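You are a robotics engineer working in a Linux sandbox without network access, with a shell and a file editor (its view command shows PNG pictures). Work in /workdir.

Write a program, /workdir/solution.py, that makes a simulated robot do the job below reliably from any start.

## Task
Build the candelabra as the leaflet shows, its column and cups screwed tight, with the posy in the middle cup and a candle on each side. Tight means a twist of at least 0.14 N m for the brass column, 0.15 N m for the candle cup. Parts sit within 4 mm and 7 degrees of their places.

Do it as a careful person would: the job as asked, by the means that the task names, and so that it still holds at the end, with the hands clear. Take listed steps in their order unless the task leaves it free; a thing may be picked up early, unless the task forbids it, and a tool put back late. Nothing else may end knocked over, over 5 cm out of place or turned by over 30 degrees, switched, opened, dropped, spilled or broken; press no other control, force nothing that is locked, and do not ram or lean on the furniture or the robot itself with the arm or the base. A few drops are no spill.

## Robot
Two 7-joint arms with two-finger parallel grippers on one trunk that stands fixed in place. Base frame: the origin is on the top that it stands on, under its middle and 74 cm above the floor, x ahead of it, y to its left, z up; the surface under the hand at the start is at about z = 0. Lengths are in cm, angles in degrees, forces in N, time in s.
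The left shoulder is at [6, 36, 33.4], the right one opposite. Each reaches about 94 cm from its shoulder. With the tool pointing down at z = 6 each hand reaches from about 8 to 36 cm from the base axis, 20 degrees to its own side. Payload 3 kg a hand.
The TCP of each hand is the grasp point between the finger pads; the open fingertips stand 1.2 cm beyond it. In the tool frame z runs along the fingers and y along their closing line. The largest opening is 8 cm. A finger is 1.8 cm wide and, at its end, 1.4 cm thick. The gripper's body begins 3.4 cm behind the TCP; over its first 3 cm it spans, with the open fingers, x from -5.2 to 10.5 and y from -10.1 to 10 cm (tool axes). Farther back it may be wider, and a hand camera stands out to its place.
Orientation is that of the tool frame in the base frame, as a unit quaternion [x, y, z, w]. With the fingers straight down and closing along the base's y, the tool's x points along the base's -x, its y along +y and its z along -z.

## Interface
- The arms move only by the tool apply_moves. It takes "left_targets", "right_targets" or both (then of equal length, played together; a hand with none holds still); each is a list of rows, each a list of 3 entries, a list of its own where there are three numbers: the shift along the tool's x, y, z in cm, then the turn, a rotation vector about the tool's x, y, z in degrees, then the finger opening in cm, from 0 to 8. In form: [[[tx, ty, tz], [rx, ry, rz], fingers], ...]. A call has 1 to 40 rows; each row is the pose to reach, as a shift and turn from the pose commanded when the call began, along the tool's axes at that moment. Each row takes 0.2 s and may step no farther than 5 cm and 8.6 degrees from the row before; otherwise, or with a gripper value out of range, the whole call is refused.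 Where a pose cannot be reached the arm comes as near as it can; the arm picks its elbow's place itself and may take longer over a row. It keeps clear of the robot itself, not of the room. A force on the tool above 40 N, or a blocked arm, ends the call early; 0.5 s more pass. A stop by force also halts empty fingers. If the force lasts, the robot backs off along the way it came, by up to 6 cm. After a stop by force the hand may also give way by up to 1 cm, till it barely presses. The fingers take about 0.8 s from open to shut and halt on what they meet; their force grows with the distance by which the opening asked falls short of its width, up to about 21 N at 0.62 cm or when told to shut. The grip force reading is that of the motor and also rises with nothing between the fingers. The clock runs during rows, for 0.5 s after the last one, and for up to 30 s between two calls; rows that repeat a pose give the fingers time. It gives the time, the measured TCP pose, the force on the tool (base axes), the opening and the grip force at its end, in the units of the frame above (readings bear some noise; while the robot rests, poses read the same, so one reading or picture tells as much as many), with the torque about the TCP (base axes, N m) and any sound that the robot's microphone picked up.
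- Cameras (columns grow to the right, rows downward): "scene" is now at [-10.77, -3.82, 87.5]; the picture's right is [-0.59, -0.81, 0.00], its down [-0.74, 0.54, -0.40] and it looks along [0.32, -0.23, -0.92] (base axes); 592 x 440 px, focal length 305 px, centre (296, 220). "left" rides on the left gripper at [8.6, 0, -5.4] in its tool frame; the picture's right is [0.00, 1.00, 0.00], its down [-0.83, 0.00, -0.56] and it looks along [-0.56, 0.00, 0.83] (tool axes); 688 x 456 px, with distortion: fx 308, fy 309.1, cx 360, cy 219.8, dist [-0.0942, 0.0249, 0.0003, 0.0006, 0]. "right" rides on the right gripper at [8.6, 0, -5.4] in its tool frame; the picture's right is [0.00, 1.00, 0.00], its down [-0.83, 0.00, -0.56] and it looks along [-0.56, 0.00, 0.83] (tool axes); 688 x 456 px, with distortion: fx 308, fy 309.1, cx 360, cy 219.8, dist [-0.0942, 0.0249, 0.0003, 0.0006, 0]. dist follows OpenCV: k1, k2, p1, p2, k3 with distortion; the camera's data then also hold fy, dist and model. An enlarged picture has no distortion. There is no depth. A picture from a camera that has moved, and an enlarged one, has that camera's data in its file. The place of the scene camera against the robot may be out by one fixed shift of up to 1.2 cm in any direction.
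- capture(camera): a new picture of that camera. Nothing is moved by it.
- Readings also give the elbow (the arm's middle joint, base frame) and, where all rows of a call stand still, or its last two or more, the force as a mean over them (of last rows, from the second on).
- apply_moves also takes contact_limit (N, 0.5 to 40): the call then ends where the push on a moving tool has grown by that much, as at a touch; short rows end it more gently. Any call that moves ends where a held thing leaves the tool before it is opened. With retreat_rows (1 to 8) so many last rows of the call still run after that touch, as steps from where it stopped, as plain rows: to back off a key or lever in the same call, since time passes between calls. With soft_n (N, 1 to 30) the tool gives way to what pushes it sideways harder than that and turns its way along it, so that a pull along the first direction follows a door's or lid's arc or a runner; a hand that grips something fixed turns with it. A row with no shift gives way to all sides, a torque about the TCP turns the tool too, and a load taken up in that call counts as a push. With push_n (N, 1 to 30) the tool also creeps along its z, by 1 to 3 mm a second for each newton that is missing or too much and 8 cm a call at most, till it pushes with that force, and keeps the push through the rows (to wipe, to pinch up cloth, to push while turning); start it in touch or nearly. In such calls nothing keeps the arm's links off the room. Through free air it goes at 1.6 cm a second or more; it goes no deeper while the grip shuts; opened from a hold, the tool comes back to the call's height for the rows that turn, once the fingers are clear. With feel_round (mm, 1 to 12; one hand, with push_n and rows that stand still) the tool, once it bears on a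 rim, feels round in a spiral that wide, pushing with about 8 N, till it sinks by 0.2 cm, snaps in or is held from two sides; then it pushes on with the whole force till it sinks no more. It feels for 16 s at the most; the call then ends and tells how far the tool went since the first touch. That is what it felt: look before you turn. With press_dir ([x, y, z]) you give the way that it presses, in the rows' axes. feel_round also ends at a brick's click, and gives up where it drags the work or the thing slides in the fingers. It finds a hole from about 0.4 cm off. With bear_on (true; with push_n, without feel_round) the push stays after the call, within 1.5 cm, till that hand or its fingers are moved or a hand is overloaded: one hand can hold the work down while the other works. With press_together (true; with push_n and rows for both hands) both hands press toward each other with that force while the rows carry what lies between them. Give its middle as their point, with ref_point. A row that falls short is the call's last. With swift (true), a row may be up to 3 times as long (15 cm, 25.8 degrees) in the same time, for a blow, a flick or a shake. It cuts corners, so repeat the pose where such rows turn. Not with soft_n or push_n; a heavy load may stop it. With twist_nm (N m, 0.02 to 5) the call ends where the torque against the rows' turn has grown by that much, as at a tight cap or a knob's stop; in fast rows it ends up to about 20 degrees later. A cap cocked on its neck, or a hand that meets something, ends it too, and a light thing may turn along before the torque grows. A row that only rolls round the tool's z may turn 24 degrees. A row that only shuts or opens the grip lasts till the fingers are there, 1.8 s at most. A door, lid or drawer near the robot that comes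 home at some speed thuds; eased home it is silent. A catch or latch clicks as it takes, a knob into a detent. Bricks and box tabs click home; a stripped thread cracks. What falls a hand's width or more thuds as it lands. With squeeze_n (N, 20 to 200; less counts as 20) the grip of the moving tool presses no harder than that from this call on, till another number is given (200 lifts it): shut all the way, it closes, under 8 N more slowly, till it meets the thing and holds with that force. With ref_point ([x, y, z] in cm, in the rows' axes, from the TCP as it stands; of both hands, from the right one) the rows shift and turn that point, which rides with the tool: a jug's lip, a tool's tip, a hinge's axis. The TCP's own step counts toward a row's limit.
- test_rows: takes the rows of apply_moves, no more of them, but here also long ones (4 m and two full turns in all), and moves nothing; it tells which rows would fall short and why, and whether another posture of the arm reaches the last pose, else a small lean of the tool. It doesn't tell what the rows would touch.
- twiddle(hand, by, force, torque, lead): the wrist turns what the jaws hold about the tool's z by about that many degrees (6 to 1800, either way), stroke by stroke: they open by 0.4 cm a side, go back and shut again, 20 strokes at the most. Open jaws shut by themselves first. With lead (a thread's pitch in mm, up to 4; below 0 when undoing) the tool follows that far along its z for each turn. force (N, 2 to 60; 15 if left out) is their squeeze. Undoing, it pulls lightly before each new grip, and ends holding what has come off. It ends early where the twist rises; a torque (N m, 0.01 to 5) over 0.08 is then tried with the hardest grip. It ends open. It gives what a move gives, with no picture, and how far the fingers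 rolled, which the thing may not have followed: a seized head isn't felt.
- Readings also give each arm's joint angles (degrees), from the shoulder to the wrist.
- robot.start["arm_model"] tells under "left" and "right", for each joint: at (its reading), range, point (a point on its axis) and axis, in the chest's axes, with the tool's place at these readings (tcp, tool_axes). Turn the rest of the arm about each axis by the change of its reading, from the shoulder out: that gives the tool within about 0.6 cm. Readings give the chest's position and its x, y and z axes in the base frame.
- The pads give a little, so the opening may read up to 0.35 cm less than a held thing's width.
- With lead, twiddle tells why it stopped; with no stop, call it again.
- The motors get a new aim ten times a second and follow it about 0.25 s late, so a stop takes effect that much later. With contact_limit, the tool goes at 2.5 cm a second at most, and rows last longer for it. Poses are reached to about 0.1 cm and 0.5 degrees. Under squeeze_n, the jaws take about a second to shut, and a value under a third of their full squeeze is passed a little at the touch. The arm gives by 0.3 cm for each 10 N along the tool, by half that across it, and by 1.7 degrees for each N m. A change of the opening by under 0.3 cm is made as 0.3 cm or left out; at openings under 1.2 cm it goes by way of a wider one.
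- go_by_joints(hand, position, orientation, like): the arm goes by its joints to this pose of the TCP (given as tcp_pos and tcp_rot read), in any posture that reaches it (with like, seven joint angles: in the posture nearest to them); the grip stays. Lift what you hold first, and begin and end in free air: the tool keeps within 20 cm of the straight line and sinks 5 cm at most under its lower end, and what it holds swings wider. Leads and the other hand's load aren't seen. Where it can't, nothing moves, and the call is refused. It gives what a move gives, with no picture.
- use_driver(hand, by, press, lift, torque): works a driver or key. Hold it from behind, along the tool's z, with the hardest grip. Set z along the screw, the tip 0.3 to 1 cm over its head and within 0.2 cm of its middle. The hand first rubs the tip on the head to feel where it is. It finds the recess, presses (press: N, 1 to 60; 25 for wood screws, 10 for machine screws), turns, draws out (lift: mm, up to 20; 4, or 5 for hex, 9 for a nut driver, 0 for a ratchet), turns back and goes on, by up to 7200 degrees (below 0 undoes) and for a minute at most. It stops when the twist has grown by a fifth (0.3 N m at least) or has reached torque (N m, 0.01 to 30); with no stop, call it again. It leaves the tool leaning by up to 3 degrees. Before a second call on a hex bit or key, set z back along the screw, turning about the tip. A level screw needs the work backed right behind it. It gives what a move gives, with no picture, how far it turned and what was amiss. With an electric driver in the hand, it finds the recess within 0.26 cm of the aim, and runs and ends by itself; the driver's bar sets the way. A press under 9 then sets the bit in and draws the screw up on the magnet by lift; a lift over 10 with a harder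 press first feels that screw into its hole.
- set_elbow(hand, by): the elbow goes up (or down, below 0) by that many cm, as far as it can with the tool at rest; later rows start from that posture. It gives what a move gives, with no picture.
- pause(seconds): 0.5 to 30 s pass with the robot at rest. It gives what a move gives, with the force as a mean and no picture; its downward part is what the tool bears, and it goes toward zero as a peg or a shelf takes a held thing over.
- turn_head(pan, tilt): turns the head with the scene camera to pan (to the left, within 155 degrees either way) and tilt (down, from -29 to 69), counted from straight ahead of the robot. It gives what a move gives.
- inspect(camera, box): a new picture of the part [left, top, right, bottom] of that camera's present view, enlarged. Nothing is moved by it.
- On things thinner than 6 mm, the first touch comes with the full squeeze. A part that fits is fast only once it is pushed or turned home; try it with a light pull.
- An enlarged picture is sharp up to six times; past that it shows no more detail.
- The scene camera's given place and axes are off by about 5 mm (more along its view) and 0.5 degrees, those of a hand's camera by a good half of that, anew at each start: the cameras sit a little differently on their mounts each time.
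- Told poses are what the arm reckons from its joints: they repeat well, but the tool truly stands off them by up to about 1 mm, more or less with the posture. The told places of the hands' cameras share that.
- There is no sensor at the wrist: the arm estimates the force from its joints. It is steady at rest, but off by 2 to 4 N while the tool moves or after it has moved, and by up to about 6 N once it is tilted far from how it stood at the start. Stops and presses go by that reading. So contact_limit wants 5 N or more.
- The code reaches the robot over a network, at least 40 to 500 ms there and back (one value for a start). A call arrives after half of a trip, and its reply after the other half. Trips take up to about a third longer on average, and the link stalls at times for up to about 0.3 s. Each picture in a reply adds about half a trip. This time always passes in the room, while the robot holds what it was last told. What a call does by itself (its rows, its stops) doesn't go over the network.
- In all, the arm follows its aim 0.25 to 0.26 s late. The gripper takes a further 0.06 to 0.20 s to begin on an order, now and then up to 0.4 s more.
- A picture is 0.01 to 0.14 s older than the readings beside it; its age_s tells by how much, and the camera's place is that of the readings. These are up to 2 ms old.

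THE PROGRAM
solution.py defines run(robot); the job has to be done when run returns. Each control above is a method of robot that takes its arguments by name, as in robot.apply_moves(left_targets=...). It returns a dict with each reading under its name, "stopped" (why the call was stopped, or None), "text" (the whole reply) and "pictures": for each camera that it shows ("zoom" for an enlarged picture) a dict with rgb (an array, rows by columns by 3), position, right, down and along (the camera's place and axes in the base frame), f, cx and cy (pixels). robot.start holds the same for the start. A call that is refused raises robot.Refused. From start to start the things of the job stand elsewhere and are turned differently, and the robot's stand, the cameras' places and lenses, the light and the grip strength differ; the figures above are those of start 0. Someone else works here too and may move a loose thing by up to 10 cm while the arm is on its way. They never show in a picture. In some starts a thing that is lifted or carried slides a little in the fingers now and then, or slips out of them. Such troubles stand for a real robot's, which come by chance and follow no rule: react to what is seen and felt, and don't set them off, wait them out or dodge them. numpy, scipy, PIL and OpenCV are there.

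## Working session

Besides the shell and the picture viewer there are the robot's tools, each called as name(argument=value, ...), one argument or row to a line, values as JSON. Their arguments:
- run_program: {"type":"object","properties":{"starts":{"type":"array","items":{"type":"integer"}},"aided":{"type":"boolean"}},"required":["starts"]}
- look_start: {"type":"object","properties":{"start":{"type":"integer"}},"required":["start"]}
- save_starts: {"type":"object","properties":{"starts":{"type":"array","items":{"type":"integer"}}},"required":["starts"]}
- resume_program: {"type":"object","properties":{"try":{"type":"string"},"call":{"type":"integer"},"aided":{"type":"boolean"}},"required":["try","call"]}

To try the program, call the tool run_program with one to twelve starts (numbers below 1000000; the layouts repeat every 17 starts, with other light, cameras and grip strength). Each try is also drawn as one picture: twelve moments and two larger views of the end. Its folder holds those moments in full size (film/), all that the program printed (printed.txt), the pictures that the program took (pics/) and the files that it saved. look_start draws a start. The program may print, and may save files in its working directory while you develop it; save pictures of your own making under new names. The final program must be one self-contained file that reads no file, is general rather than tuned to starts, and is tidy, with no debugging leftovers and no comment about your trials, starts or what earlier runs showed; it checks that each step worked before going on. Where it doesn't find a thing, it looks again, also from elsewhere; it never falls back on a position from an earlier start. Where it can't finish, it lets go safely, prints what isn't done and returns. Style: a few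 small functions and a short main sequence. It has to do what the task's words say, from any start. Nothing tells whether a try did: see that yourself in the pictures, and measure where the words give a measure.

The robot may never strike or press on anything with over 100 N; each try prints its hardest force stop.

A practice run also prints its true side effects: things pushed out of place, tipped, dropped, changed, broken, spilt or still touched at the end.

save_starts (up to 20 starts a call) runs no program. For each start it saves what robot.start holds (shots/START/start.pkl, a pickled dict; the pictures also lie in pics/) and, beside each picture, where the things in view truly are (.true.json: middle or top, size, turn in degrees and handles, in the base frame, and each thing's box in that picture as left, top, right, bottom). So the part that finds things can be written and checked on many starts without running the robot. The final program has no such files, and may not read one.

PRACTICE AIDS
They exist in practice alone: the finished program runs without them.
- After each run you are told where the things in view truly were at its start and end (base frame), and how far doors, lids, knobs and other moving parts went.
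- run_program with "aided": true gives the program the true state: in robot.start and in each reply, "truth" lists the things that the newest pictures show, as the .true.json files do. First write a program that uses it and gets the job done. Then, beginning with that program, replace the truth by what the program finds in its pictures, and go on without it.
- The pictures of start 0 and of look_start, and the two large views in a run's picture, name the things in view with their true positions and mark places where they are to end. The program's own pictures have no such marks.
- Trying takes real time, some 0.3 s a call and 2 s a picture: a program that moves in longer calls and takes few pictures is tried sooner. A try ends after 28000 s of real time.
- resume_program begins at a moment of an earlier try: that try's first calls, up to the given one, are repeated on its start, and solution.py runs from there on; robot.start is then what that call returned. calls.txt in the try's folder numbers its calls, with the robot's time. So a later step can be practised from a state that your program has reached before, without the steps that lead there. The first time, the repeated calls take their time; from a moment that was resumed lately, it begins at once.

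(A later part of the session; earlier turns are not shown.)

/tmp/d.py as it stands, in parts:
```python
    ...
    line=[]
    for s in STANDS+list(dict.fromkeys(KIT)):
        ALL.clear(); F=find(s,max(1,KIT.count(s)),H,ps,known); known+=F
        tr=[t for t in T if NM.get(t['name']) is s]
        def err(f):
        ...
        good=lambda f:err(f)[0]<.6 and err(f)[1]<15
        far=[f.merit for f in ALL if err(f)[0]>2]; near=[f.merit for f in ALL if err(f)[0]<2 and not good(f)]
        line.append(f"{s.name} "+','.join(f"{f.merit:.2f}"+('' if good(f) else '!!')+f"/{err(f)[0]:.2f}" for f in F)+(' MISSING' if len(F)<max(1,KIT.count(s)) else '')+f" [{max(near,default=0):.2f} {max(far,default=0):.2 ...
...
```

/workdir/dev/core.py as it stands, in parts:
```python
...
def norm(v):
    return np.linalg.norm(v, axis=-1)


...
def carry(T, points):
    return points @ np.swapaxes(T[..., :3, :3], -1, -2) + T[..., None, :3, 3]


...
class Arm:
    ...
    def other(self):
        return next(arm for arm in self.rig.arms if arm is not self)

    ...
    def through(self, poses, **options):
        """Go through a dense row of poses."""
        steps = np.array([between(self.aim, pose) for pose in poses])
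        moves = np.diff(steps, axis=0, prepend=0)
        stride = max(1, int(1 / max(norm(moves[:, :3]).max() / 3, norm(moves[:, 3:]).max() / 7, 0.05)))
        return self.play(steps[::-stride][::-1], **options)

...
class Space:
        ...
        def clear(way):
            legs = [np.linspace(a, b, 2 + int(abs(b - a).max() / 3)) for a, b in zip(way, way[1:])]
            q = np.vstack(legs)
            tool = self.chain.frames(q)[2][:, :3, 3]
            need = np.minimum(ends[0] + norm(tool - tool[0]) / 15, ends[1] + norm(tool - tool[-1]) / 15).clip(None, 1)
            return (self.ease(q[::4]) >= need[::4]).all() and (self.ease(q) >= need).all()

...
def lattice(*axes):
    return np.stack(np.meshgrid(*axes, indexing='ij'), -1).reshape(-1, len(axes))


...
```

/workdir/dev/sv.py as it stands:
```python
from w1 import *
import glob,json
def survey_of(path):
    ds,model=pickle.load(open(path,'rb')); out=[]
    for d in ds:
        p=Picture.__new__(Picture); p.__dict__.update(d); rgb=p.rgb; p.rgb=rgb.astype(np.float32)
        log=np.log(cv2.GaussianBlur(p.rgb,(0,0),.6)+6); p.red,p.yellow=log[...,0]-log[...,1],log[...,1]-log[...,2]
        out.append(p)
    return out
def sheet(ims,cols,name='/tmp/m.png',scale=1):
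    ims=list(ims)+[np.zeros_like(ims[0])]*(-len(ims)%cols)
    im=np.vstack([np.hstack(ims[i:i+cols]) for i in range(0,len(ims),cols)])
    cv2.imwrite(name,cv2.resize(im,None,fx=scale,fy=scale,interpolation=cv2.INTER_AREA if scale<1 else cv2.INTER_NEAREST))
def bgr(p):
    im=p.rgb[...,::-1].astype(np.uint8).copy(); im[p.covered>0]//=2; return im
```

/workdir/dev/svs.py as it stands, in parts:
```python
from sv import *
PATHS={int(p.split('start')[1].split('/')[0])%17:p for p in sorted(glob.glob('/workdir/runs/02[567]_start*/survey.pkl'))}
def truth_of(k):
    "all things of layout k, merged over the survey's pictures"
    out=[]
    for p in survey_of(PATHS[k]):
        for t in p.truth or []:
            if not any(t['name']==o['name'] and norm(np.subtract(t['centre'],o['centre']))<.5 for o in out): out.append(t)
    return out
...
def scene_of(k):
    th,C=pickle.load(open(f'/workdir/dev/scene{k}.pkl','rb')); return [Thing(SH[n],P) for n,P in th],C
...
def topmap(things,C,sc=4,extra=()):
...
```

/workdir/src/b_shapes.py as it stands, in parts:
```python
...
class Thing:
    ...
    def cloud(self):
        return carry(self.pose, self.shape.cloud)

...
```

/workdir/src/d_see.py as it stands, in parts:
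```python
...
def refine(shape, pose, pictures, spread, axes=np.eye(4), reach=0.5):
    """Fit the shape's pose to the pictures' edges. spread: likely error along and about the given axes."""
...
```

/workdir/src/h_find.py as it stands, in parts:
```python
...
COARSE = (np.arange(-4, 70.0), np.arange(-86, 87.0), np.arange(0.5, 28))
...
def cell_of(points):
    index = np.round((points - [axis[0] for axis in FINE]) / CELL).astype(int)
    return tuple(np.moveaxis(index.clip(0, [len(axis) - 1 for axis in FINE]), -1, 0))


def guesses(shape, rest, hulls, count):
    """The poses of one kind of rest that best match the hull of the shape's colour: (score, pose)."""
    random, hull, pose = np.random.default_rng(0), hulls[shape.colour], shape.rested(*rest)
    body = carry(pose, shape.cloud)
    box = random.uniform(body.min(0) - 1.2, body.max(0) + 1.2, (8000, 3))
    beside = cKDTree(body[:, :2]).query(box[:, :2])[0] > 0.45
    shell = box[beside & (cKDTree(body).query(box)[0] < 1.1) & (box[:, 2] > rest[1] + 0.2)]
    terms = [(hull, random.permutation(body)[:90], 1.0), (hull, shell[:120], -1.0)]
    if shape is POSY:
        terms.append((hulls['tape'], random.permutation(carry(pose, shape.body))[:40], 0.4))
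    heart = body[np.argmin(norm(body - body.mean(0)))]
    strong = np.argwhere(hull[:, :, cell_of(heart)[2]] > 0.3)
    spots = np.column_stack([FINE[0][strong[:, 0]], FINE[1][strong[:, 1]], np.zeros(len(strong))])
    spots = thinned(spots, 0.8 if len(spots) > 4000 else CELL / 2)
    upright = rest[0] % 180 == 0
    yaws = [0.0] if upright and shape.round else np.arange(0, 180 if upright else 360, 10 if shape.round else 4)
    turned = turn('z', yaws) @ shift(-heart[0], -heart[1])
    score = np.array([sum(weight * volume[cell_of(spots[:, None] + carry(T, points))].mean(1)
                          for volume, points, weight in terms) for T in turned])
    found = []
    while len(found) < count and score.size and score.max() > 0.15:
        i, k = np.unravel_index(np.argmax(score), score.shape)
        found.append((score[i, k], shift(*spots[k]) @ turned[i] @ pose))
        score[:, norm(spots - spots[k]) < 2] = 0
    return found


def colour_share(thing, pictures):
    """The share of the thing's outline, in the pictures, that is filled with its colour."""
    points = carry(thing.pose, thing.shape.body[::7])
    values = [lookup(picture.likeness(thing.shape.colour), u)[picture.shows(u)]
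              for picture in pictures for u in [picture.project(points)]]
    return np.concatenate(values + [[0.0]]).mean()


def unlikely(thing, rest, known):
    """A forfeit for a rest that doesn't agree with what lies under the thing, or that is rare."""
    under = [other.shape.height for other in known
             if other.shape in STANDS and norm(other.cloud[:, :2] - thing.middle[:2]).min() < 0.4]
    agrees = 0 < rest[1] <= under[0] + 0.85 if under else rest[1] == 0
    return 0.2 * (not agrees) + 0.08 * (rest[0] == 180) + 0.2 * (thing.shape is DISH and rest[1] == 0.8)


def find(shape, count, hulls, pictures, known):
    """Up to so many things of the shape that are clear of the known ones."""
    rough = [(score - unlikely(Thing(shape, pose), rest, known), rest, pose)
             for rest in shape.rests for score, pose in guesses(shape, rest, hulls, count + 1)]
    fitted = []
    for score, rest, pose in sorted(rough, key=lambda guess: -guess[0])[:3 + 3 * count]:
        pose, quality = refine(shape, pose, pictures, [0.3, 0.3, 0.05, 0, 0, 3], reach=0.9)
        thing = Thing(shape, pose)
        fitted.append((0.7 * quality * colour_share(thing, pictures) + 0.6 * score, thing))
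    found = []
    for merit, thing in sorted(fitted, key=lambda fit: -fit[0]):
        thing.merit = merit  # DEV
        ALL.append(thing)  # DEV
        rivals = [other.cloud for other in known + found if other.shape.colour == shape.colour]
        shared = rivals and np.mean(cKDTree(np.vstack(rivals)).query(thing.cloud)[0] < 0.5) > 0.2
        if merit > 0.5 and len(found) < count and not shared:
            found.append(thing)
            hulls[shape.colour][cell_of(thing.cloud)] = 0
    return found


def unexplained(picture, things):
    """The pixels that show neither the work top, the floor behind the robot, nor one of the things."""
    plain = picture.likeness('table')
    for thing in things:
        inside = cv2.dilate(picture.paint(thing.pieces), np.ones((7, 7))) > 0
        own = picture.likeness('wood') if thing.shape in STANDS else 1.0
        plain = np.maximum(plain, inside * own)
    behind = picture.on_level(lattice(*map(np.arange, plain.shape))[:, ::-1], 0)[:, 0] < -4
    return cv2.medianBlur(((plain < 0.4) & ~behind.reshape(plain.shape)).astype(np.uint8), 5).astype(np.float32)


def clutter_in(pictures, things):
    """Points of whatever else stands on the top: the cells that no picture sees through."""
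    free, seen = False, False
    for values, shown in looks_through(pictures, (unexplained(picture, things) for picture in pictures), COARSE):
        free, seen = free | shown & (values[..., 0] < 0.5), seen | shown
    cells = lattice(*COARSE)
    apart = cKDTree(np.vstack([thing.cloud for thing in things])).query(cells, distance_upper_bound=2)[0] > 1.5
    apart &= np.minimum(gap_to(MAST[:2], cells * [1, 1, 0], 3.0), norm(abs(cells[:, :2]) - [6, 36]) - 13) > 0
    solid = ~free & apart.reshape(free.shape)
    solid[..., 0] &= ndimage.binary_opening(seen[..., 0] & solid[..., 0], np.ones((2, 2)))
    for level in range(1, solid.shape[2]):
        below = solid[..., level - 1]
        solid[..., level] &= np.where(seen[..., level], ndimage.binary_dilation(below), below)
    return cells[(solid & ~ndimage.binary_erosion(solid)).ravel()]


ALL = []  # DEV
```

run_program(
  starts=[17,18,4,22,24,13],
  aided=true,
)

```text
start 17: the program ran to its end; ended at 65 s after 49 calls; force stops 0; side effects: none; picture: runs/028_start17/film.png
truly, at the start (base frame, cm): candelabra foot middle [24.1, -22.4, 1.7], turned 97.0 degrees; candelabra branch middle [28.1, -38.1, 3.5], turned 5.0 degrees; drip dish middle [10.9, -0.1, 2.2], turned 101.0 degrees; drip dish middle [17.8, 1.2, 2.2], turned 101.0 degrees; drip dish middle [24.7, 2.6, 2.2], turned 101.0 degrees; short dinner candle middle [24.7, -48.6, 7.1], turned 114.0 degrees; short dinner candle middle [31.0, -45.9, 7.1], turned 114.0 degrees; brass column middle [12.5, -16.3, 1.4], turned -42.0 degrees; candle cup middle [12.3, -6.8, 2.5], turned 101.0 degrees; candle cup middle [34.0, -11.7, 1.7], turned -47.0 degrees; candle cup middle [26.0, -4.1, 2.5], turned 101.0 degrees; candelabra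 leaflet middle [51.9, -32.8, 13.3], turned -93.0 degrees; candle holder block middle [24.7, -48.6, 1.5], turned -66.0 degrees; white rose middle [31.8, 16.0, 8.9], turned 90.0 degrees; branch holder middle [36.2, -24.0, 1.5], turned -90.0 degrees; red ranunculus middle [35.3, 22.0, 8.7], turned 90.0 degrees
truly, at the end (base frame, cm): candelabra foot middle [24.1, -22.4, 1.7], turned 97.0 degrees; candelabra branch middle [28.1, -38.1, 3.5], turned 5.0 degrees; drip dish middle [10.9, -0.1, 2.2], turned 101.0 degrees; drip dish middle [17.8, 1.2, 2.2], turned 101.0 degrees; drip dish middle [24.7, 2.6, 2.2], turned 101.0 degrees; short dinner candle middle [24.7, -48.6, 7.1], turned 114.0 degrees; short dinner candle middle [31.0, -45.9, 7.1], turned 114.0 degrees; taped posy middle [20.6, -57.8, 1.9], turned -74.0 degrees; brass column middle [12.5, -16.3, 1.4], turned -42.0 degrees; candle cup middle [12.3, -6.8, 2.5], turned 101.0 degrees; candle cup middle [34.0, -11.7, 1.7], turned -47.0 degrees; candle cup middle [26.0, -4.1, 2.5], turned 101.0 degrees; candle holder block middle [24.7, -48.6, 1.5], turned -66.0 degrees
[0.8  0.84] 10

start 18: the program ran to its end; ended at 65 s after 49 calls; force stops 0; side effects: none; picture: runs/028_start18/film.png
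truly, at the start (base frame, cm): candelabra foot middle [23.7, -38.7, 1.7], turned -13.0 degrees; candelabra branch middle [38.6, -38.0, 4.4], turned -83.0 degrees; drip dish middle [21.7, -7.5, 2.2], turned 90.0 degrees; drip dish middle [28.7, -7.5, 2.2], turned 90.0 degrees; drip dish middle [35.7, -7.5, 2.2], turned 90.0 degrees; short dinner candle middle [31.4, -54.5, 7.1], turned 92.0 degrees; short dinner candle middle [38.1, -54.3, 7.1], turned 92.0 degrees; brass column middle [5.4, -11.8, 1.4], turned -171.0 degrees; candle cup middle [15.7, -17.8, 1.5], turned 94.0 degrees; candle cup middle [30.3, -26.3, 1.7], turned -21.0 degrees; candle cup middle [38.4, -21.3, 1.7], turned -161.0 degrees; branch holder middle [38.6, -38.0, 1.5], turned -83.0 degrees; candelabra leaflet middle [55.7, -27.8, 13.3], turned -96.0 degrees; white rose middle [31.8, 6.0, 8.9], turned 90.0 degrees; red ranunculus middle [35.4, 12.0, 8.7], turned 90.0 degrees; candle holder block middle [31.4, -54.5, 1.5], turned -88.0 degrees
truly, at the end (base frame, cm): candelabra foot middle [23.7, -38.7, 1.7], turned -13.0 degrees; candelabra branch middle [38.6, -38.0, 4.4], turned -83.0 degrees; drip dish middle [21.7, -7.5, 2.2], turned 90.0 degrees; drip dish middle [28.7, -7.5, 2.2], turned 90.0 degrees; drip dish middle [35.7, -7.5, 2.2], turned 90.0 degrees; short dinner candle middle [31.4, -54.5, 7.1], turned 92.0 degrees; short dinner candle middle [38.1, -54.3, 7.1], turned 92.0 degrees; taped posy middle [12.5, -56.6, 1.9], turned -44.0 degrees; brass column middle [5.4, -11.8, 1.4], turned -171.0 degrees; candle cup middle [15.7, -17.8, 1.5], turned 94.0 degrees; candle cup middle [30.3, -26.3, 1.7], turned -21.0 degrees; candle cup middle [38.4, -21.3, 1.7], turned -161.0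 degrees; candle holder block middle [31.4, -54.5, 1.5], turned -88.0 degrees
[0.83 0.84] 10

start 4: the program ran to its end; ended at 67 s after 48 calls; force stops 0; side effects: none; picture: runs/028_start4/film.png
truly, at the start (base frame, cm): candelabra foot middle [19.6, -28.7, 1.7], turned -14.0 degrees; candelabra branch middle [30.5, -35.7, 1.3], turned -91.0 degrees; drip dish middle [24.6, -5.4, 2.2], turned 88.0 degrees; drip dish middle [31.6, -5.7, 2.2], turned 88.0 degrees; drip dish middle [38.6, -5.9, 2.2], turned 88.0 degrees; short dinner candle middle [21.7, -61.8, 7.1], turned 105.0 degrees; short dinner candle middle [28.2, -60.0, 7.1], turned 105.0 degrees; taped posy middle [7.2, -50.0, 1.9], turned 75.0 degrees; brass column middle [27.3, -47.9, 1.4], turned 168.0 degrees; candle cup middle [5.5, -22.8, 1.7], turned 34.0 degrees; candle cup middle [31.3, -12.5, 2.5], turned 88.0 degrees; candle cup middle [38.3, -12.7, 2.5], turned 88.0 degrees; candelabra leaflet middle [53.9, -25.7, 13.3], turned -90.0 degrees; candle holder block middle [21.7, -61.8, 1.5], turned -75.0 degrees; red ranunculus middle [35.4, 12.0, 8.7], turned 90.0 degrees; white rose middle [31.8, 6.0, 8.9], turned 90.0 degrees
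truly, at the end (base frame, cm): candelabra foot middle [19.6, -28.7, 1.7], turned -14.0 degrees; candelabra branch middle [30.5, -35.7, 1.3], turned -91.0 degrees; drip dish middle [24.6, -5.4, 2.2], turned 88.0 degrees; drip dish middle [31.6, -5.7, 2.2], turned 88.0 degrees; drip dish middle [38.6, -5.9, 2.2], turned 88.0 degrees; short dinner candle middle [21.7, -61.8, 7.1], turned 105.0 degrees; short dinner candle middle [28.2, -60.0, 7.1], turned 105.0 degrees; taped posy middle [7.2, -50.0, 1.9], turned 75.0 degrees; brass column middle [27.3, -47.9, 1.4], turned 168.0 degrees; candle cup middle [5.5, -22.8, 1.7], turned 34.0 degrees; candle cup middle [31.3, -12.5, 2.5], turned 88.0 degrees; candle cup middle [38.3, -12.7, 2.5], turned 88.0 degrees; candle holder block middle [21.7, -61.8, 1.5], turned -75.0 degrees
[0.87 0.9 ] 10

start 22: the program ran to its end; ended at 62 s after 48 calls; force stops 0; side effects: none; picture: runs/028_start22/film.png
truly, at the start (base frame, cm): candelabra foot middle [15.4, -6.0, 1.7], turned -89.0 degrees; candelabra branch middle [42.4, -1.0, 1.3], turned 87.0 degrees; drip dish middle [25.7, 36.6, 2.2], turned 87.0 degrees; drip dish middle [32.7, 36.2, 2.2], turned 87.0 degrees; drip dish middle [39.7, 35.9, 2.2], turned 87.0 degrees; short dinner candle middle [23.8, -17.6, 7.1], turned 84.0 degrees; short dinner candle middle [30.5, -18.3, 7.1], turned 84.0 degrees; taped posy middle [14.8, 8.0, 1.9], turned -76.0 degrees; brass column middle [14.3, 15.9, 1.4], turned 2.0 degrees; candle cup middle [15.0, 24.6, 1.7], turned 46.0 degrees; candle cup middle [25.9, 4.7, 1.7], turned -29.0 degrees; candle cup middle [39.3, 29.1, 2.5], turned 87.0 degrees; red ranunculus middle [35.4, 52.0, 8.7],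 turned 90.0 degrees; white rose middle [31.8, 46.0, 8.9], turned 90.0 degrees; candelabra leaflet middle [56.1, 2.2, 13.3], turned -96.0 degrees; purple rose middle [28.3, 52.0, 8.9], turned 90.0 degrees
truly, at the end (base frame, cm): candelabra foot middle [15.4, -6.0, 1.7], turned -89.0 degrees; candelabra branch middle [42.4, -1.0, 1.3], turned 87.0 degrees; drip dish middle [25.7, 36.6, 2.2], turned 87.0 degrees; drip dish middle [32.7, 36.2, 2.2], turned 87.0 degrees; drip dish middle [39.7, 35.9, 2.2], turned 87.0 degrees; short dinner candle middle [23.8, -17.6, 7.1], turned 84.0 degrees; short dinner candle middle [30.5, -18.3, 7.1], turned 84.0 degrees; taped posy middle [14.8, 8.0, 1.9], turned -76.0 degrees; brass column middle [14.3, 15.9, 1.4], turned 2.0 degrees; candle cup middle [15.0, 24.6, 1.7], turned 46.0 degrees; candle cup middle [25.9, 4.7, 1.7], turned -29.0 degrees; candle cup middle [39.3, 29.1, 2.5], turned 87.0 degrees; yellow ranunculus middle [21.4, 52.0, 8.6], turned 90.0 degrees; purple rose middle [28.3, 52.0, 8.9], turned 90.0 degrees; pink dahlia middle [24.9, 46.0, 8.6], turned 90.0 degrees
[0.87 0.85] 10

start 24: the program ran to its end; ended at 61 s after 47 calls; force stops 0; side effects: none; picture: runs/028_start24/film.png
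truly, at the start (base frame, cm): candelabra foot middle [24.3, 0.5, 1.7], turned 170.0 degrees; candelabra branch middle [31.0, 14.0, 3.5], turned -159.0 degrees; drip dish middle [25.5, 35.7, 2.2], turned 69.0 degrees; drip dish middle [32.0, 33.2, 2.2], turned 69.0 degrees; drip dish middle [38.6, 30.7, 2.2], turned 69.0 degrees; short dinner candle middle [16.5, -11.7, 7.1], turned 93.0 degrees; short dinner candle middle [23.3, -11.4, 7.1], turned 93.0 degrees; taped posy middle [5.8, -12.8, 4.7], turned -106.0 degrees; brass column middle [11.3, -2.3, 1.4], turned 112.0 degrees; candle cup middle [3.9, 19.9, 1.7], turned 119.0 degrees; candle cup middle [29.6, 26.8, 2.5], turned 69.0 degrees; candle cup middle [36.2, 24.3, 2.5], turned 69.0 degrees; white rose middle [31.8, 46.0, 8.9], turned 90.0 degrees; red ranunculus middle [35.3, 52.0, 8.7], turned 90.0 degrees; purple rose middle [28.3, 52.0, 8.9], turned 90.0 degrees; pink dahlia middle [24.8, 46.0, 8.6], turned 90.0 degrees
truly, at the end (base frame, cm): candelabra foot middle [24.3, 0.5, 1.7], turned 170.0 degrees; candelabra branch middle [31.0, 14.0, 3.5], turned -159.0 degrees; drip dish middle [25.5, 35.7, 2.2], turned 69.0 degrees; drip dish middle [32.0, 33.2, 2.2], turned 69.0 degrees; drip dish middle [38.6, 30.7, 2.2], turned 69.0 degrees; short dinner candle middle [16.5, -11.7, 7.1], turned 93.0 degrees; short dinner candle middle [23.3, -11.4, 7.1], turned 93.0 degrees; taped posy middle [5.8, -12.8, 4.7], turned -106.0 degrees; brass column middle [11.3, -2.3, 1.4], turned 112.0 degrees; candle cup middle [3.9, 19.9, 1.7], turned 119.0 degrees; candle cup middle [29.6, 26.8, 2.5], turned 69.0 degrees; candle cup middle [36.2, 24.3, 2.5], turned 69.0 degrees; yellow ranunculus middle [21.3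, 52.0, 8.6], turned 90.0 degrees; purple rose middle [28.3, 52.0, 8.9], turned 90.0 degrees; pink dahlia middle [24.8, 46.0, 8.6], turned 90.0 degrees
[0.91 0.84] 10

start 13: the program ran to its end; ended at 60 s after 45 calls; force stops 0; side effects: none; picture: runs/028_start13/film.png
truly, at the start (base frame, cm): candelabra foot middle [24.8, -2.1, 1.7], turned -92.0 degrees; candelabra branch middle [41.5, 0.9, 1.3], turned -91.0 degrees; drip dish middle [21.7, 32.5, 2.2], turned 90.0 degrees; drip dish middle [28.7, 32.5, 2.2], turned 90.0 degrees; drip dish middle [35.7, 32.5, 2.2], turned 90.0 degrees; short dinner candle middle [31.0, -20.3, 7.1], turned 100.0 degrees; short dinner candle middle [37.7, -19.1, 7.1], turned 100.0 degrees; taped posy middle [6.0, -17.1, 1.9], turned -154.0 degrees; brass column middle [23.7, 13.7, 1.4], turned 107.0 degrees; candle cup middle [7.3, 22.2, 1.7], turned 167.0 degrees; candle cup middle [34.8, 16.7, 1.7], turned -98.0 degrees; candle cup middle [39.8, 21.9, 1.7], turned 30.0 degrees; white rose middle [31.8, 46.0, 8.9], turned 90.0 degrees; red ranunculus middle [35.4, 52.0, 8.7], turned 90.0 degrees; candelabra leaflet middle [54.4, -1.2, 13.3], turned -91.0 degrees; purple rose middle [28.3, 52.0, 8.9], turned 90.0 degrees
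truly, at the end (base frame, cm): candelabra foot middle [24.8, -2.1, 1.7], turned -92.0 degrees; candelabra branch middle [41.5, 0.9, 1.3], turned -91.0 degrees; drip dish middle [21.7, 32.5, 2.2], turned 90.0 degrees; drip dish middle [28.7, 32.5, 2.2], turned 90.0 degrees; drip dish middle [35.7, 32.5, 2.2], turned 90.0 degrees; short dinner candle middle [31.0, -20.3, 7.1], turned 100.0 degrees; short dinner candle middle [37.7, -19.1, 7.1], turned 100.0 degrees; taped posy middle [6.0, -17.1, 1.9], turned -154.0 degrees; brass column middle [23.7, 13.7, 1.4], turned 107.0 degrees; candle cup middle [7.3, 22.2, 1.7], turned 167.0 degrees; candle cup middle [34.8, 16.7, 1.7], turned -98.0 degrees; candle cup middle [39.8, 21.9, 1.7], turned 30.0 degrees; yellow ranunculus middle [21.4, 52.0, 8.6], turned 90.0 degrees; purple rose middle [28.3, 52.0, 8.9], turned 90.0 degrees; pink dahlia middle [24.9, 46.0, 8.6], turned 90.0 degrees
[0.89 0.88] 10
```

```bash
cd /workdir && python3 - <<'E'
s=open('src/h_find.py').read()
old=s[s.index("    terms = [(hull, random"):s.index("    heart = body")]
s=s.replace(old,"")
old=s[s.index("    score = np.array([sum(weight"):s.index("    found = []\n    while")]
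new='''
    def mean(volume, points):
        points = random.permutation(points)[:100]
        return np.array([volume[cell_of(spots[:, None] + carry(T, points))].mean(1) for T in turned])

    score = mean(hull, body) - mean(hull, shell)
    if shape is POSY:
        score *= 1 + 0.7 * mean(hulls['tape'], carry(pose, shape.body))
'''
s=s.replace(old,new).replace("score.max() > 0.15","score.max() > 0.25")
open('src/h_find.py','w').write(s)
s=open('dev/svs.py').read()
s=s.replace("02[567]_start","02[5678]_start")
open('dev/svs.py','w').write(s)
E
./build; (./py /tmp/d.py 0 1 2 3 4 5 6 7 8 > /tmp/o1 &  ./py /tmp/d.py 9 10 11 12 13 14 15 16 > /tmp/o2; wait); cat /tmp/o1 /tmp/o2 | sed 's/board.*foot/foot/'; cat /tmp/o1 /tmp/o2 | grep -o 'board.*foot' | grep -c '!!\|MISS'; ./py -c "
from svs import *
sheet([topmap(*scene_of(k)) for k in (0,1,4,5,7,13)],2)"
```

```text
0 25s foot 1.17/0.12 [0.00 0.00] branch 0.87/0.13 [0.48 0.40] dish 0.99/0.10,0.98/0.09,0.91/0.08 [0.94 0.00] column 0.92/0.16 [0.58 0.51] cup 0.85/0.12,0.84/0.07,0.78/0.11 [0.74 0.53] candle 0.77/0.35,0.77/0.35 [0.57 0.00] posy 0.86/0.42 [0.00 0.52]
1 23s foot 1.18/0.30 [0.00 0.00] branch 0.90/0.25 [0.66 0.36] dish 0.98/0.08,0.90/0.14,0.84/0.16 [0.95 0.45] column 0.92/0.17 [0.66 0.59] cup 0.88/0.36,0.80/0.17,0.79/0.19 [0.78 0.48] candle 0.77/0.52,0.76/0.48 [0.54 0.00] posy 1.15/0.41 [0.00 0.75]
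2 23s foot 1.06/0.40 [0.77 0.00] branch 0.81/0.28 [0.64 0.38] dish 0.94/0.28,0.94/0.34,0.94/0.25 [0.81 0.49] column 0.78/0.22 [0.61 0.51] cup 0.77/0.36,0.76/0.25,0.72/0.13 [0.73 0.55] candle 0.66/0.33,0.65/0.36 [0.45 0.00] posy 1.00!!/0.60 [1.00 0.46]
3 28s foot 1.18/0.13 [0.00 0.00] branch 0.95/0.17 [0.69 0.37] dish 1.01/0.19,0.99/0.12,0.85/0.24 [0.89 0.00] column 0.89/0.20 [0.58 0.46] cup 0.84/0.14,0.83/0.13,0.81/0.19 [0.75 0.47] candle 0.79/0.37,0.77/0.41 [0.58 0.00] posy 1.04/0.54 [0.00 0.55]
4 27s foot 1.20/0.12 [0.00 0.00] branch 0.84/0.14 [0.00 0.33] dish 0.99/0.12,0.99/0.18,0.84/0.10 [0.86 0.00] column 0.84/0.17 [0.63 0.48] cup 0.82/0.10,0.81/0.26,0.81/0.03 [0.69 0.58] candle 0.82/0.31,0.68!!/1.10 [0.68 0.00] posy 1.11/0.53 [0.00 0.46]
5 25s foot 1.09/0.03 [0.00 0.00] branch 0.83/0.06 [0.00 0.41] dish 0.93/0.28,0.91/0.23,0.89/0.29 [0.89 0.00] column 0.93/0.25 [0.67 0.50] cup 0.79/0.24,0.78/0.19,0.76/0.01 [0.72 0.55] candle 0.77/0.36,0.74/0.33 [0.57 0.00] posy 1.14/0.47 [0.00 0.56]
6 25s foot 1.15/0.34 [0.81 0.00] branch 0.81/0.19 [0.00 0.39] dish 0.95/0.31,0.91/0.31,0.90/0.35 [0.76 0.42] column 0.90/0.13 [0.70 0.49] cup 0.80/0.39,0.80/0.31,0.79/0.39 [0.68 0.58] candle 0.77/0.30,0.75/0.30 [0.58 0.00] posy 1.00/0.52 [0.00 0.76]
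7 22s foot 1.16/0.19 [0.00 0.00] branch 0.81/0.22 [0.55 0.43] dish 0.94/0.27,0.93/0.22,0.86/0.22 [0.86 0.00] column 0.83/0.21 [0.65 0.51] cup 0.84/0.24,0.79/0.23,0.77/0.23 [0.75 0.51] candle 0.80/0.37,0.79/0.33 [0.58 0.00] posy 0.64/0.30 [0.59 0.51]
8 17s foot 1.15/0.41 [0.87 0.00] branch 0.86/0.39 [0.56 0.41] dish 0.90/0.36,0.89/0.36,0.85/0.32 [0.84 0.00] column 0.93/0.42 [0.64 0.52] cup 0.83/0.42,0.82/0.40,0.75/0.30 [0.74 0.59] candle 0.75/0.39,0.71/0.42 [0.57 0.00] posy 0.99/0.54 [0.00 0.70]
9 24s foot 1.09/0.17 [0.76 0.00] branch 0.83/0.23 [0.51 0.42] dish 0.92/0.22,0.91/0.35,0.87/0.24 [0.83 0.00] column 0.82/0.36 [0.69 0.50] cup 0.92/0.27,0.76/0.12,0.75/0.22 [0.84 0.50] candle 0.78/0.34,0.76/0.45 [0.56 0.00] posy 1.12/0.43 [0.00 0.64]
10 23s foot 1.19/0.10 [0.78 0.00] branch 0.99/0.09 [0.63 0.39] dish 0.98/0.07,0.97/0.12,0.97/0.09 [0.90 0.00] column 0.93/0.14 [0.75 0.60] cup 0.87/0.12,0.85/0.04,0.77/0.18 [0.72 0.59] candle 0.77/0.30,0.72/0.30 [0.50 0.00] posy 1.07/0.51 [0.00 0.70]
11 24s foot 1.21/0.23 [0.77 0.00] branch 0.96/0.06 [0.55 0.41] dish 0.99/0.15,0.96/0.16,0.96/0.15 [0.84 0.00] column 0.91/0.21 [0.79 0.50] cup 0.82/0.21,0.81/0.16,0.81/0.25 [0.68 0.60] candle 0.78/0.32,0.76/0.30 [0.54 0.00] posy 1.20/0.42 [0.00 0.76]
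12 26s foot 1.12/0.18 [0.85 0.00] branch 0.80/0.06 [0.69 0.38] dish 0.93/0.32,0.91/0.34,0.74/0.24 [0.72 0.00] column 0.95/0.34 [0.67 0.53] cup 0.81/0.35,0.79/0.36,0.77/0.31 [0.71 0.55] candle 0.70/0.32,0.68/0.37 [0.51 0.00] posy 1.05/0.58 [0.00 0.54]
13 25s foot 1.16/0.10 [0.00 0.00] branch 0.82/0.14 [0.00 0.39] dish 0.89/0.17,0.85/0.18,0.81/0.14 [0.85 0.00] column 0.84/0.13 [0.62 0.50] cup 0.83/0.03,0.73/0.21,0.70/0.23 [0.77 0.49] candle 0.73/0.38,0.73/0.38 [0.51 0.00] posy 1.07/0.47 [0.00 0.63]
14 22s foot 1.15/0.10 [0.87 0.00] branch 0.87/0.10 [0.60 0.39] dish 0.93/0.10,0.93/0.15,0.91/0.20 [0.83 0.00] column 0.92!!/0.63 [0.92 0.52] cup 0.82/0.24,0.76/0.10,0.75/0.11 [0.81 0.44] candle 0.78/0.31,0.76/0.31 [0.58 0.00] posy 1.08/0.43 [0.00 0.76]
15 24s foot 1.10/0.24 [0.00 0.00] branch 0.89/0.28 [0.50 0.39] dish 0.94/0.08,0.91/0.07,0.90/0.08 [0.85 0.00] column 0.94/0.20 [0.61 0.46] cup 0.80/0.12,0.78/0.14,0.78/0.22 [0.73 0.57] candle 0.85/0.44,0.80/0.46 [0.66 0.00] posy 1.09/0.54 [0.00 0.64]
16 22s foot 1.15/0.34 [0.00 0.00] branch 0.84/0.31 [0.00 0.41] dish 0.93/0.29,0.93/0.34,0.90/0.31 [0.85 0.53] column 0.82/0.25 [0.68 0.49] cup 0.79/0.30,0.79/0.29,0.76/0.30 [0.69 0.57] candle 0.78/0.40,0.77/0.33 [0.58 0.00] posy 1.10/0.47 [0.00 0.68]
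1
```

View /tmp/m.png

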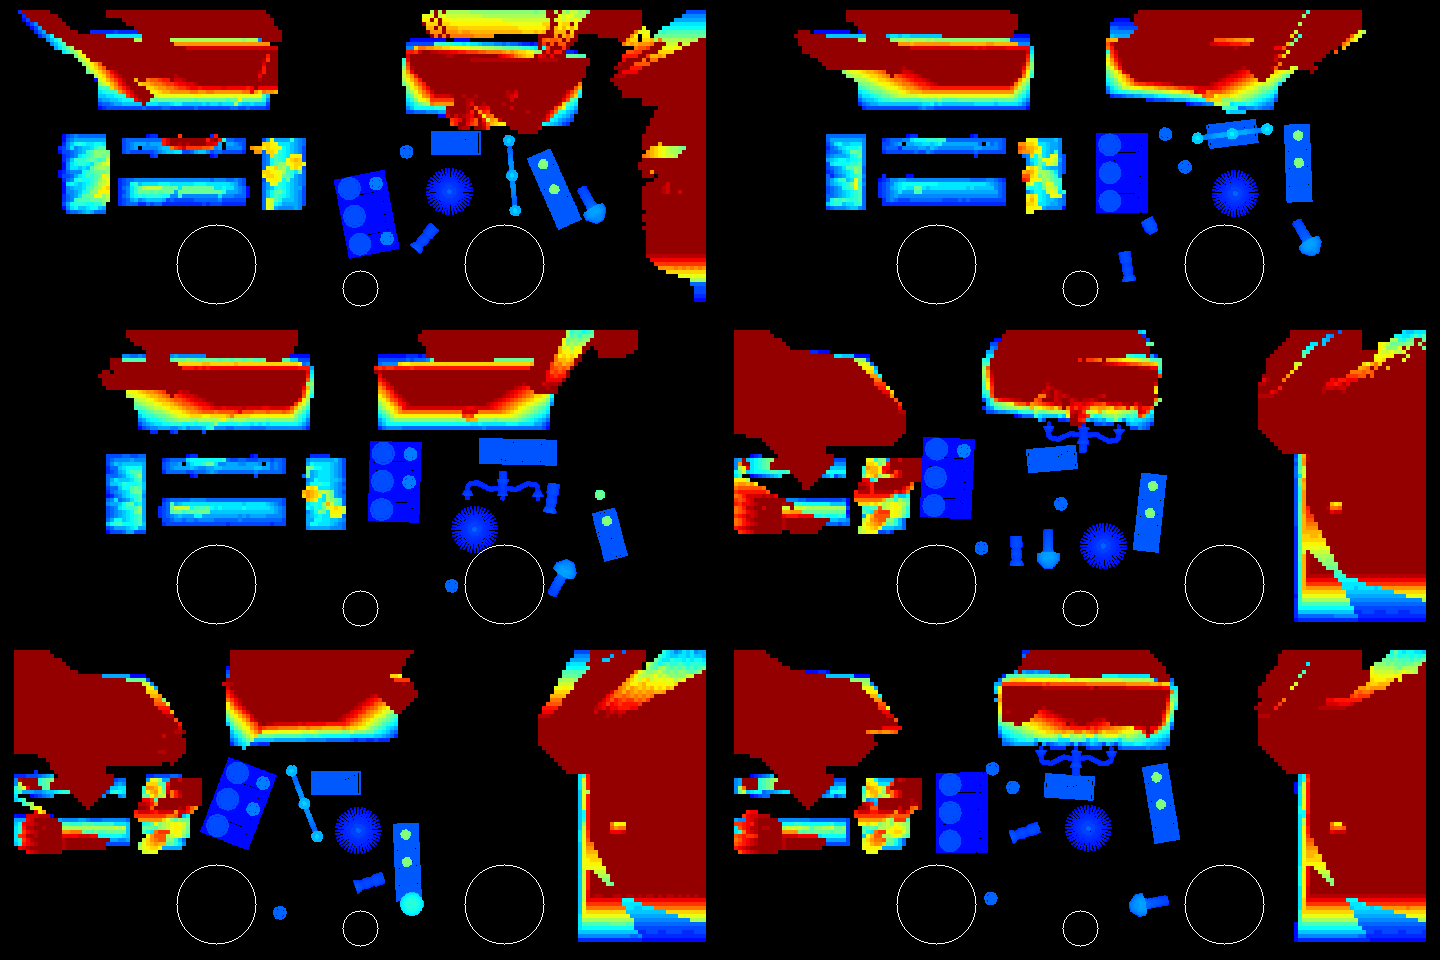

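```bash
cd /workdir && python3 - <<'E'
s=open('src/h_find.py').read()
old=s[s.index("def find("):s.index("def unexplained(")]
new='''def candidates(shape, count, hulls, pictures, known):
    """Things of the shape that may be there, fitted to the pictures: (merit, thing)."""
    rough = [(score - unlikely(Thing(shape, pose), rest, known), pose)
             for rest in shape.rests for score, pose in guesses(shape, rest, hulls, count + 3)]
    for score, pose in sorted(rough, key=lambda guess: -guess[0])[:3 + 3 * count]:
        pose, quality = refine(shape, pose, pictures, [0.3, 0.3, 0.05, 0, 0, 3], reach=0.9)
        yield 0.7 * quality * colour_share(Thing(shape, pose), pictures) + 0.6 * score, Thing(shape, pose)


def find(wanted, hulls, pictures, known):
    """The wanted shapes, as far as they are seen clear of the known things."""
    fitted = [fit for shape in dict.fromkeys(wanted)
              for fit in candidates(shape, wanted.count(shape), hulls, pictures, known)]
    found, wanted = [], list(wanted)
    for merit, thing in sorted(fitted, key=lambda fit: -fit[0]):
        thing.merit = merit  # DEV
        ALL.append(thing)  # DEV
        rivals = [other.cloud for other in known + found if other.shape.colour == thing.shape.colour]
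        shared = rivals and np.mean(cKDTree(np.vstack(rivals)).query(thing.cloud[::5])[0] < 0.5) > 0.2
        if merit > 0.55 and thing.shape in wanted and not shared:
            found.append(thing)
            wanted.remove(thing.shape)
            hulls[thing.shape.colour][cell_of(thing.cloud)] = 0
    return found


'''
s=s.replace(old,new).replace("norm(spots - spots[k]) < 2] = 0","norm(spots - spots[k]) < max(2, np.ptp(body[:, 0]) / 3)] = 0")
old=s[s.index("def clutter_in("):s.index("ALL = []")]
new='''def clutter_in(pictures, things):
    """Points of whatever else stands on the top: the cells that no picture sees through."""
    free, views = False, 0
    for values, shown in looks_through(pictures, (unexplained(picture, things) for picture in pictures), COARSE):
        free, views = free | shown & (values[..., 0] < 0.5), views + shown
    cells = lattice(*COARSE)
    apart = cKDTree(np.vstack([thing.cloud for thing in things])).query(cells, distance_upper_bound=2)[0] > 1.2
    apart &= (norm(cells[:, :2] - [2, 0]) > 8) & (norm(abs(cells[:, :2]) - [6, 36]) > 13)
    solid = ~free & apart.reshape(free.shape) & (COARSE[2] < ceiling(~free[..., 0] & (views[..., 0] > 0))[..., None])
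    solid[..., 0] &= ndimage.binary_opening(solid[..., 0] & (views[..., 0] > 0), np.ones((2, 2)))
    for level in range(1, solid.shape[2]):
        below = solid[..., level - 1]
        solid[..., level] &= (views[..., level] > 2) | below | ndimage.binary_dilation(below) & (views[..., level] > 0)
    solid = np.maximum.accumulate(solid[..., ::-1], axis=2)[..., ::-1]
    return cells[(solid & ~ndimage.binary_erosion(solid)).ravel()]


def ceiling(footprints):
    """How high things can be: only the wide leaflets are tall, and they lean back from their front edges."""
    wide = ndimage.binary_opening(footprints, np.ones((15, 15)))
    front = ndimage.minimum_filter1d(np.where(wide.any(0), wide.argmax(0), 99), 7)
    behind = np.arange(len(wide))[:, None] - front
    return np.where(behind < -3, 19, 2 * behind + 1.5)


'''
s=s.replace(old,new)
open('src/h_find.py','w').write(s)
s=open('/tmp/d.py').read()
s=s.replace("""    for s in STANDS+list(dict.fromkeys(KIT)):
        ALL.clear(); F=find(s,max(1,KIT.count(s)),H,ps,known); known+=F
""","""    ALL.clear(); known=find(STANDS,H,ps,[])
    for s in STANDS+list(dict.fromkeys(KIT)):
        if s not in STANDS: known+=find([s]*KIT.count(s),H,ps,known)
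        F=[t for t in known if t.shape is s]; AL=[t for t in ALL if t.shape is s]
""").replace("for f in ALL","for f in AL")
open('/tmp/d.py','w').write(s)
E
./build; (./py /tmp/d.py 0 1 2 3 4 5 6 7 8 > /tmp/o1 &  ./py /tmp/d.py 9 10 11 12 13 14 15 16 > /tmp/o2; wait); cat /tmp/o1 /tmp/o2 | grep '!!\|MISS'; ./py -c "
from svs import *
sheet([topmap(*scene_of(k),extra=[(t['centre'][0],t['centre'][1],2) for t in truth_of(k) if abs(t['centre'][2]-8.8)<.3]) for k in (0,1,4,5,7,13,12,8)],2)"
```

```text
2 27s board 0.96/0.36 [0.00 0.63] candle block 0.88/0.34 [0.00 0.54] branch holder 1.02/0.24 [0.00 0.63] foot 1.06/0.40 [0.00 0.33] branch 0.81/0.28 [0.64 0.37] dish 0.94/0.28,0.94/0.34,0.94/0.25 [0.81 0.49] column 0.78/0.22 [0.00 0.51] cup 0.77/0.36,0.76/0.25,0.72/0.13 [0.73 0.55] candle 0.66/0.33,0.65/0.36 [0.45 0.00] posy 1.00!!/0.60 [1.00 0.46]
14 26s board 0.99/0.10 [0.00 0.63] candle block 0.96/0.18 [0.00 0.78] branch holder 0.87/0.18 [0.00 0.69] foot 1.15/0.10 [0.00 0.33] branch 0.87/0.10 [0.60 0.41] dish 0.93/0.10,0.93/0.15,0.91/0.20 [0.83 0.00] column 0.92!!/0.63 [0.92 0.56] cup 0.82/0.24,0.76/0.10,0.75/0.11 [0.81 0.49] candle 0.78/0.31,0.76/0.31 [0.58 0.00] posy 1.08/0.43 [0.00 0.76]
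```

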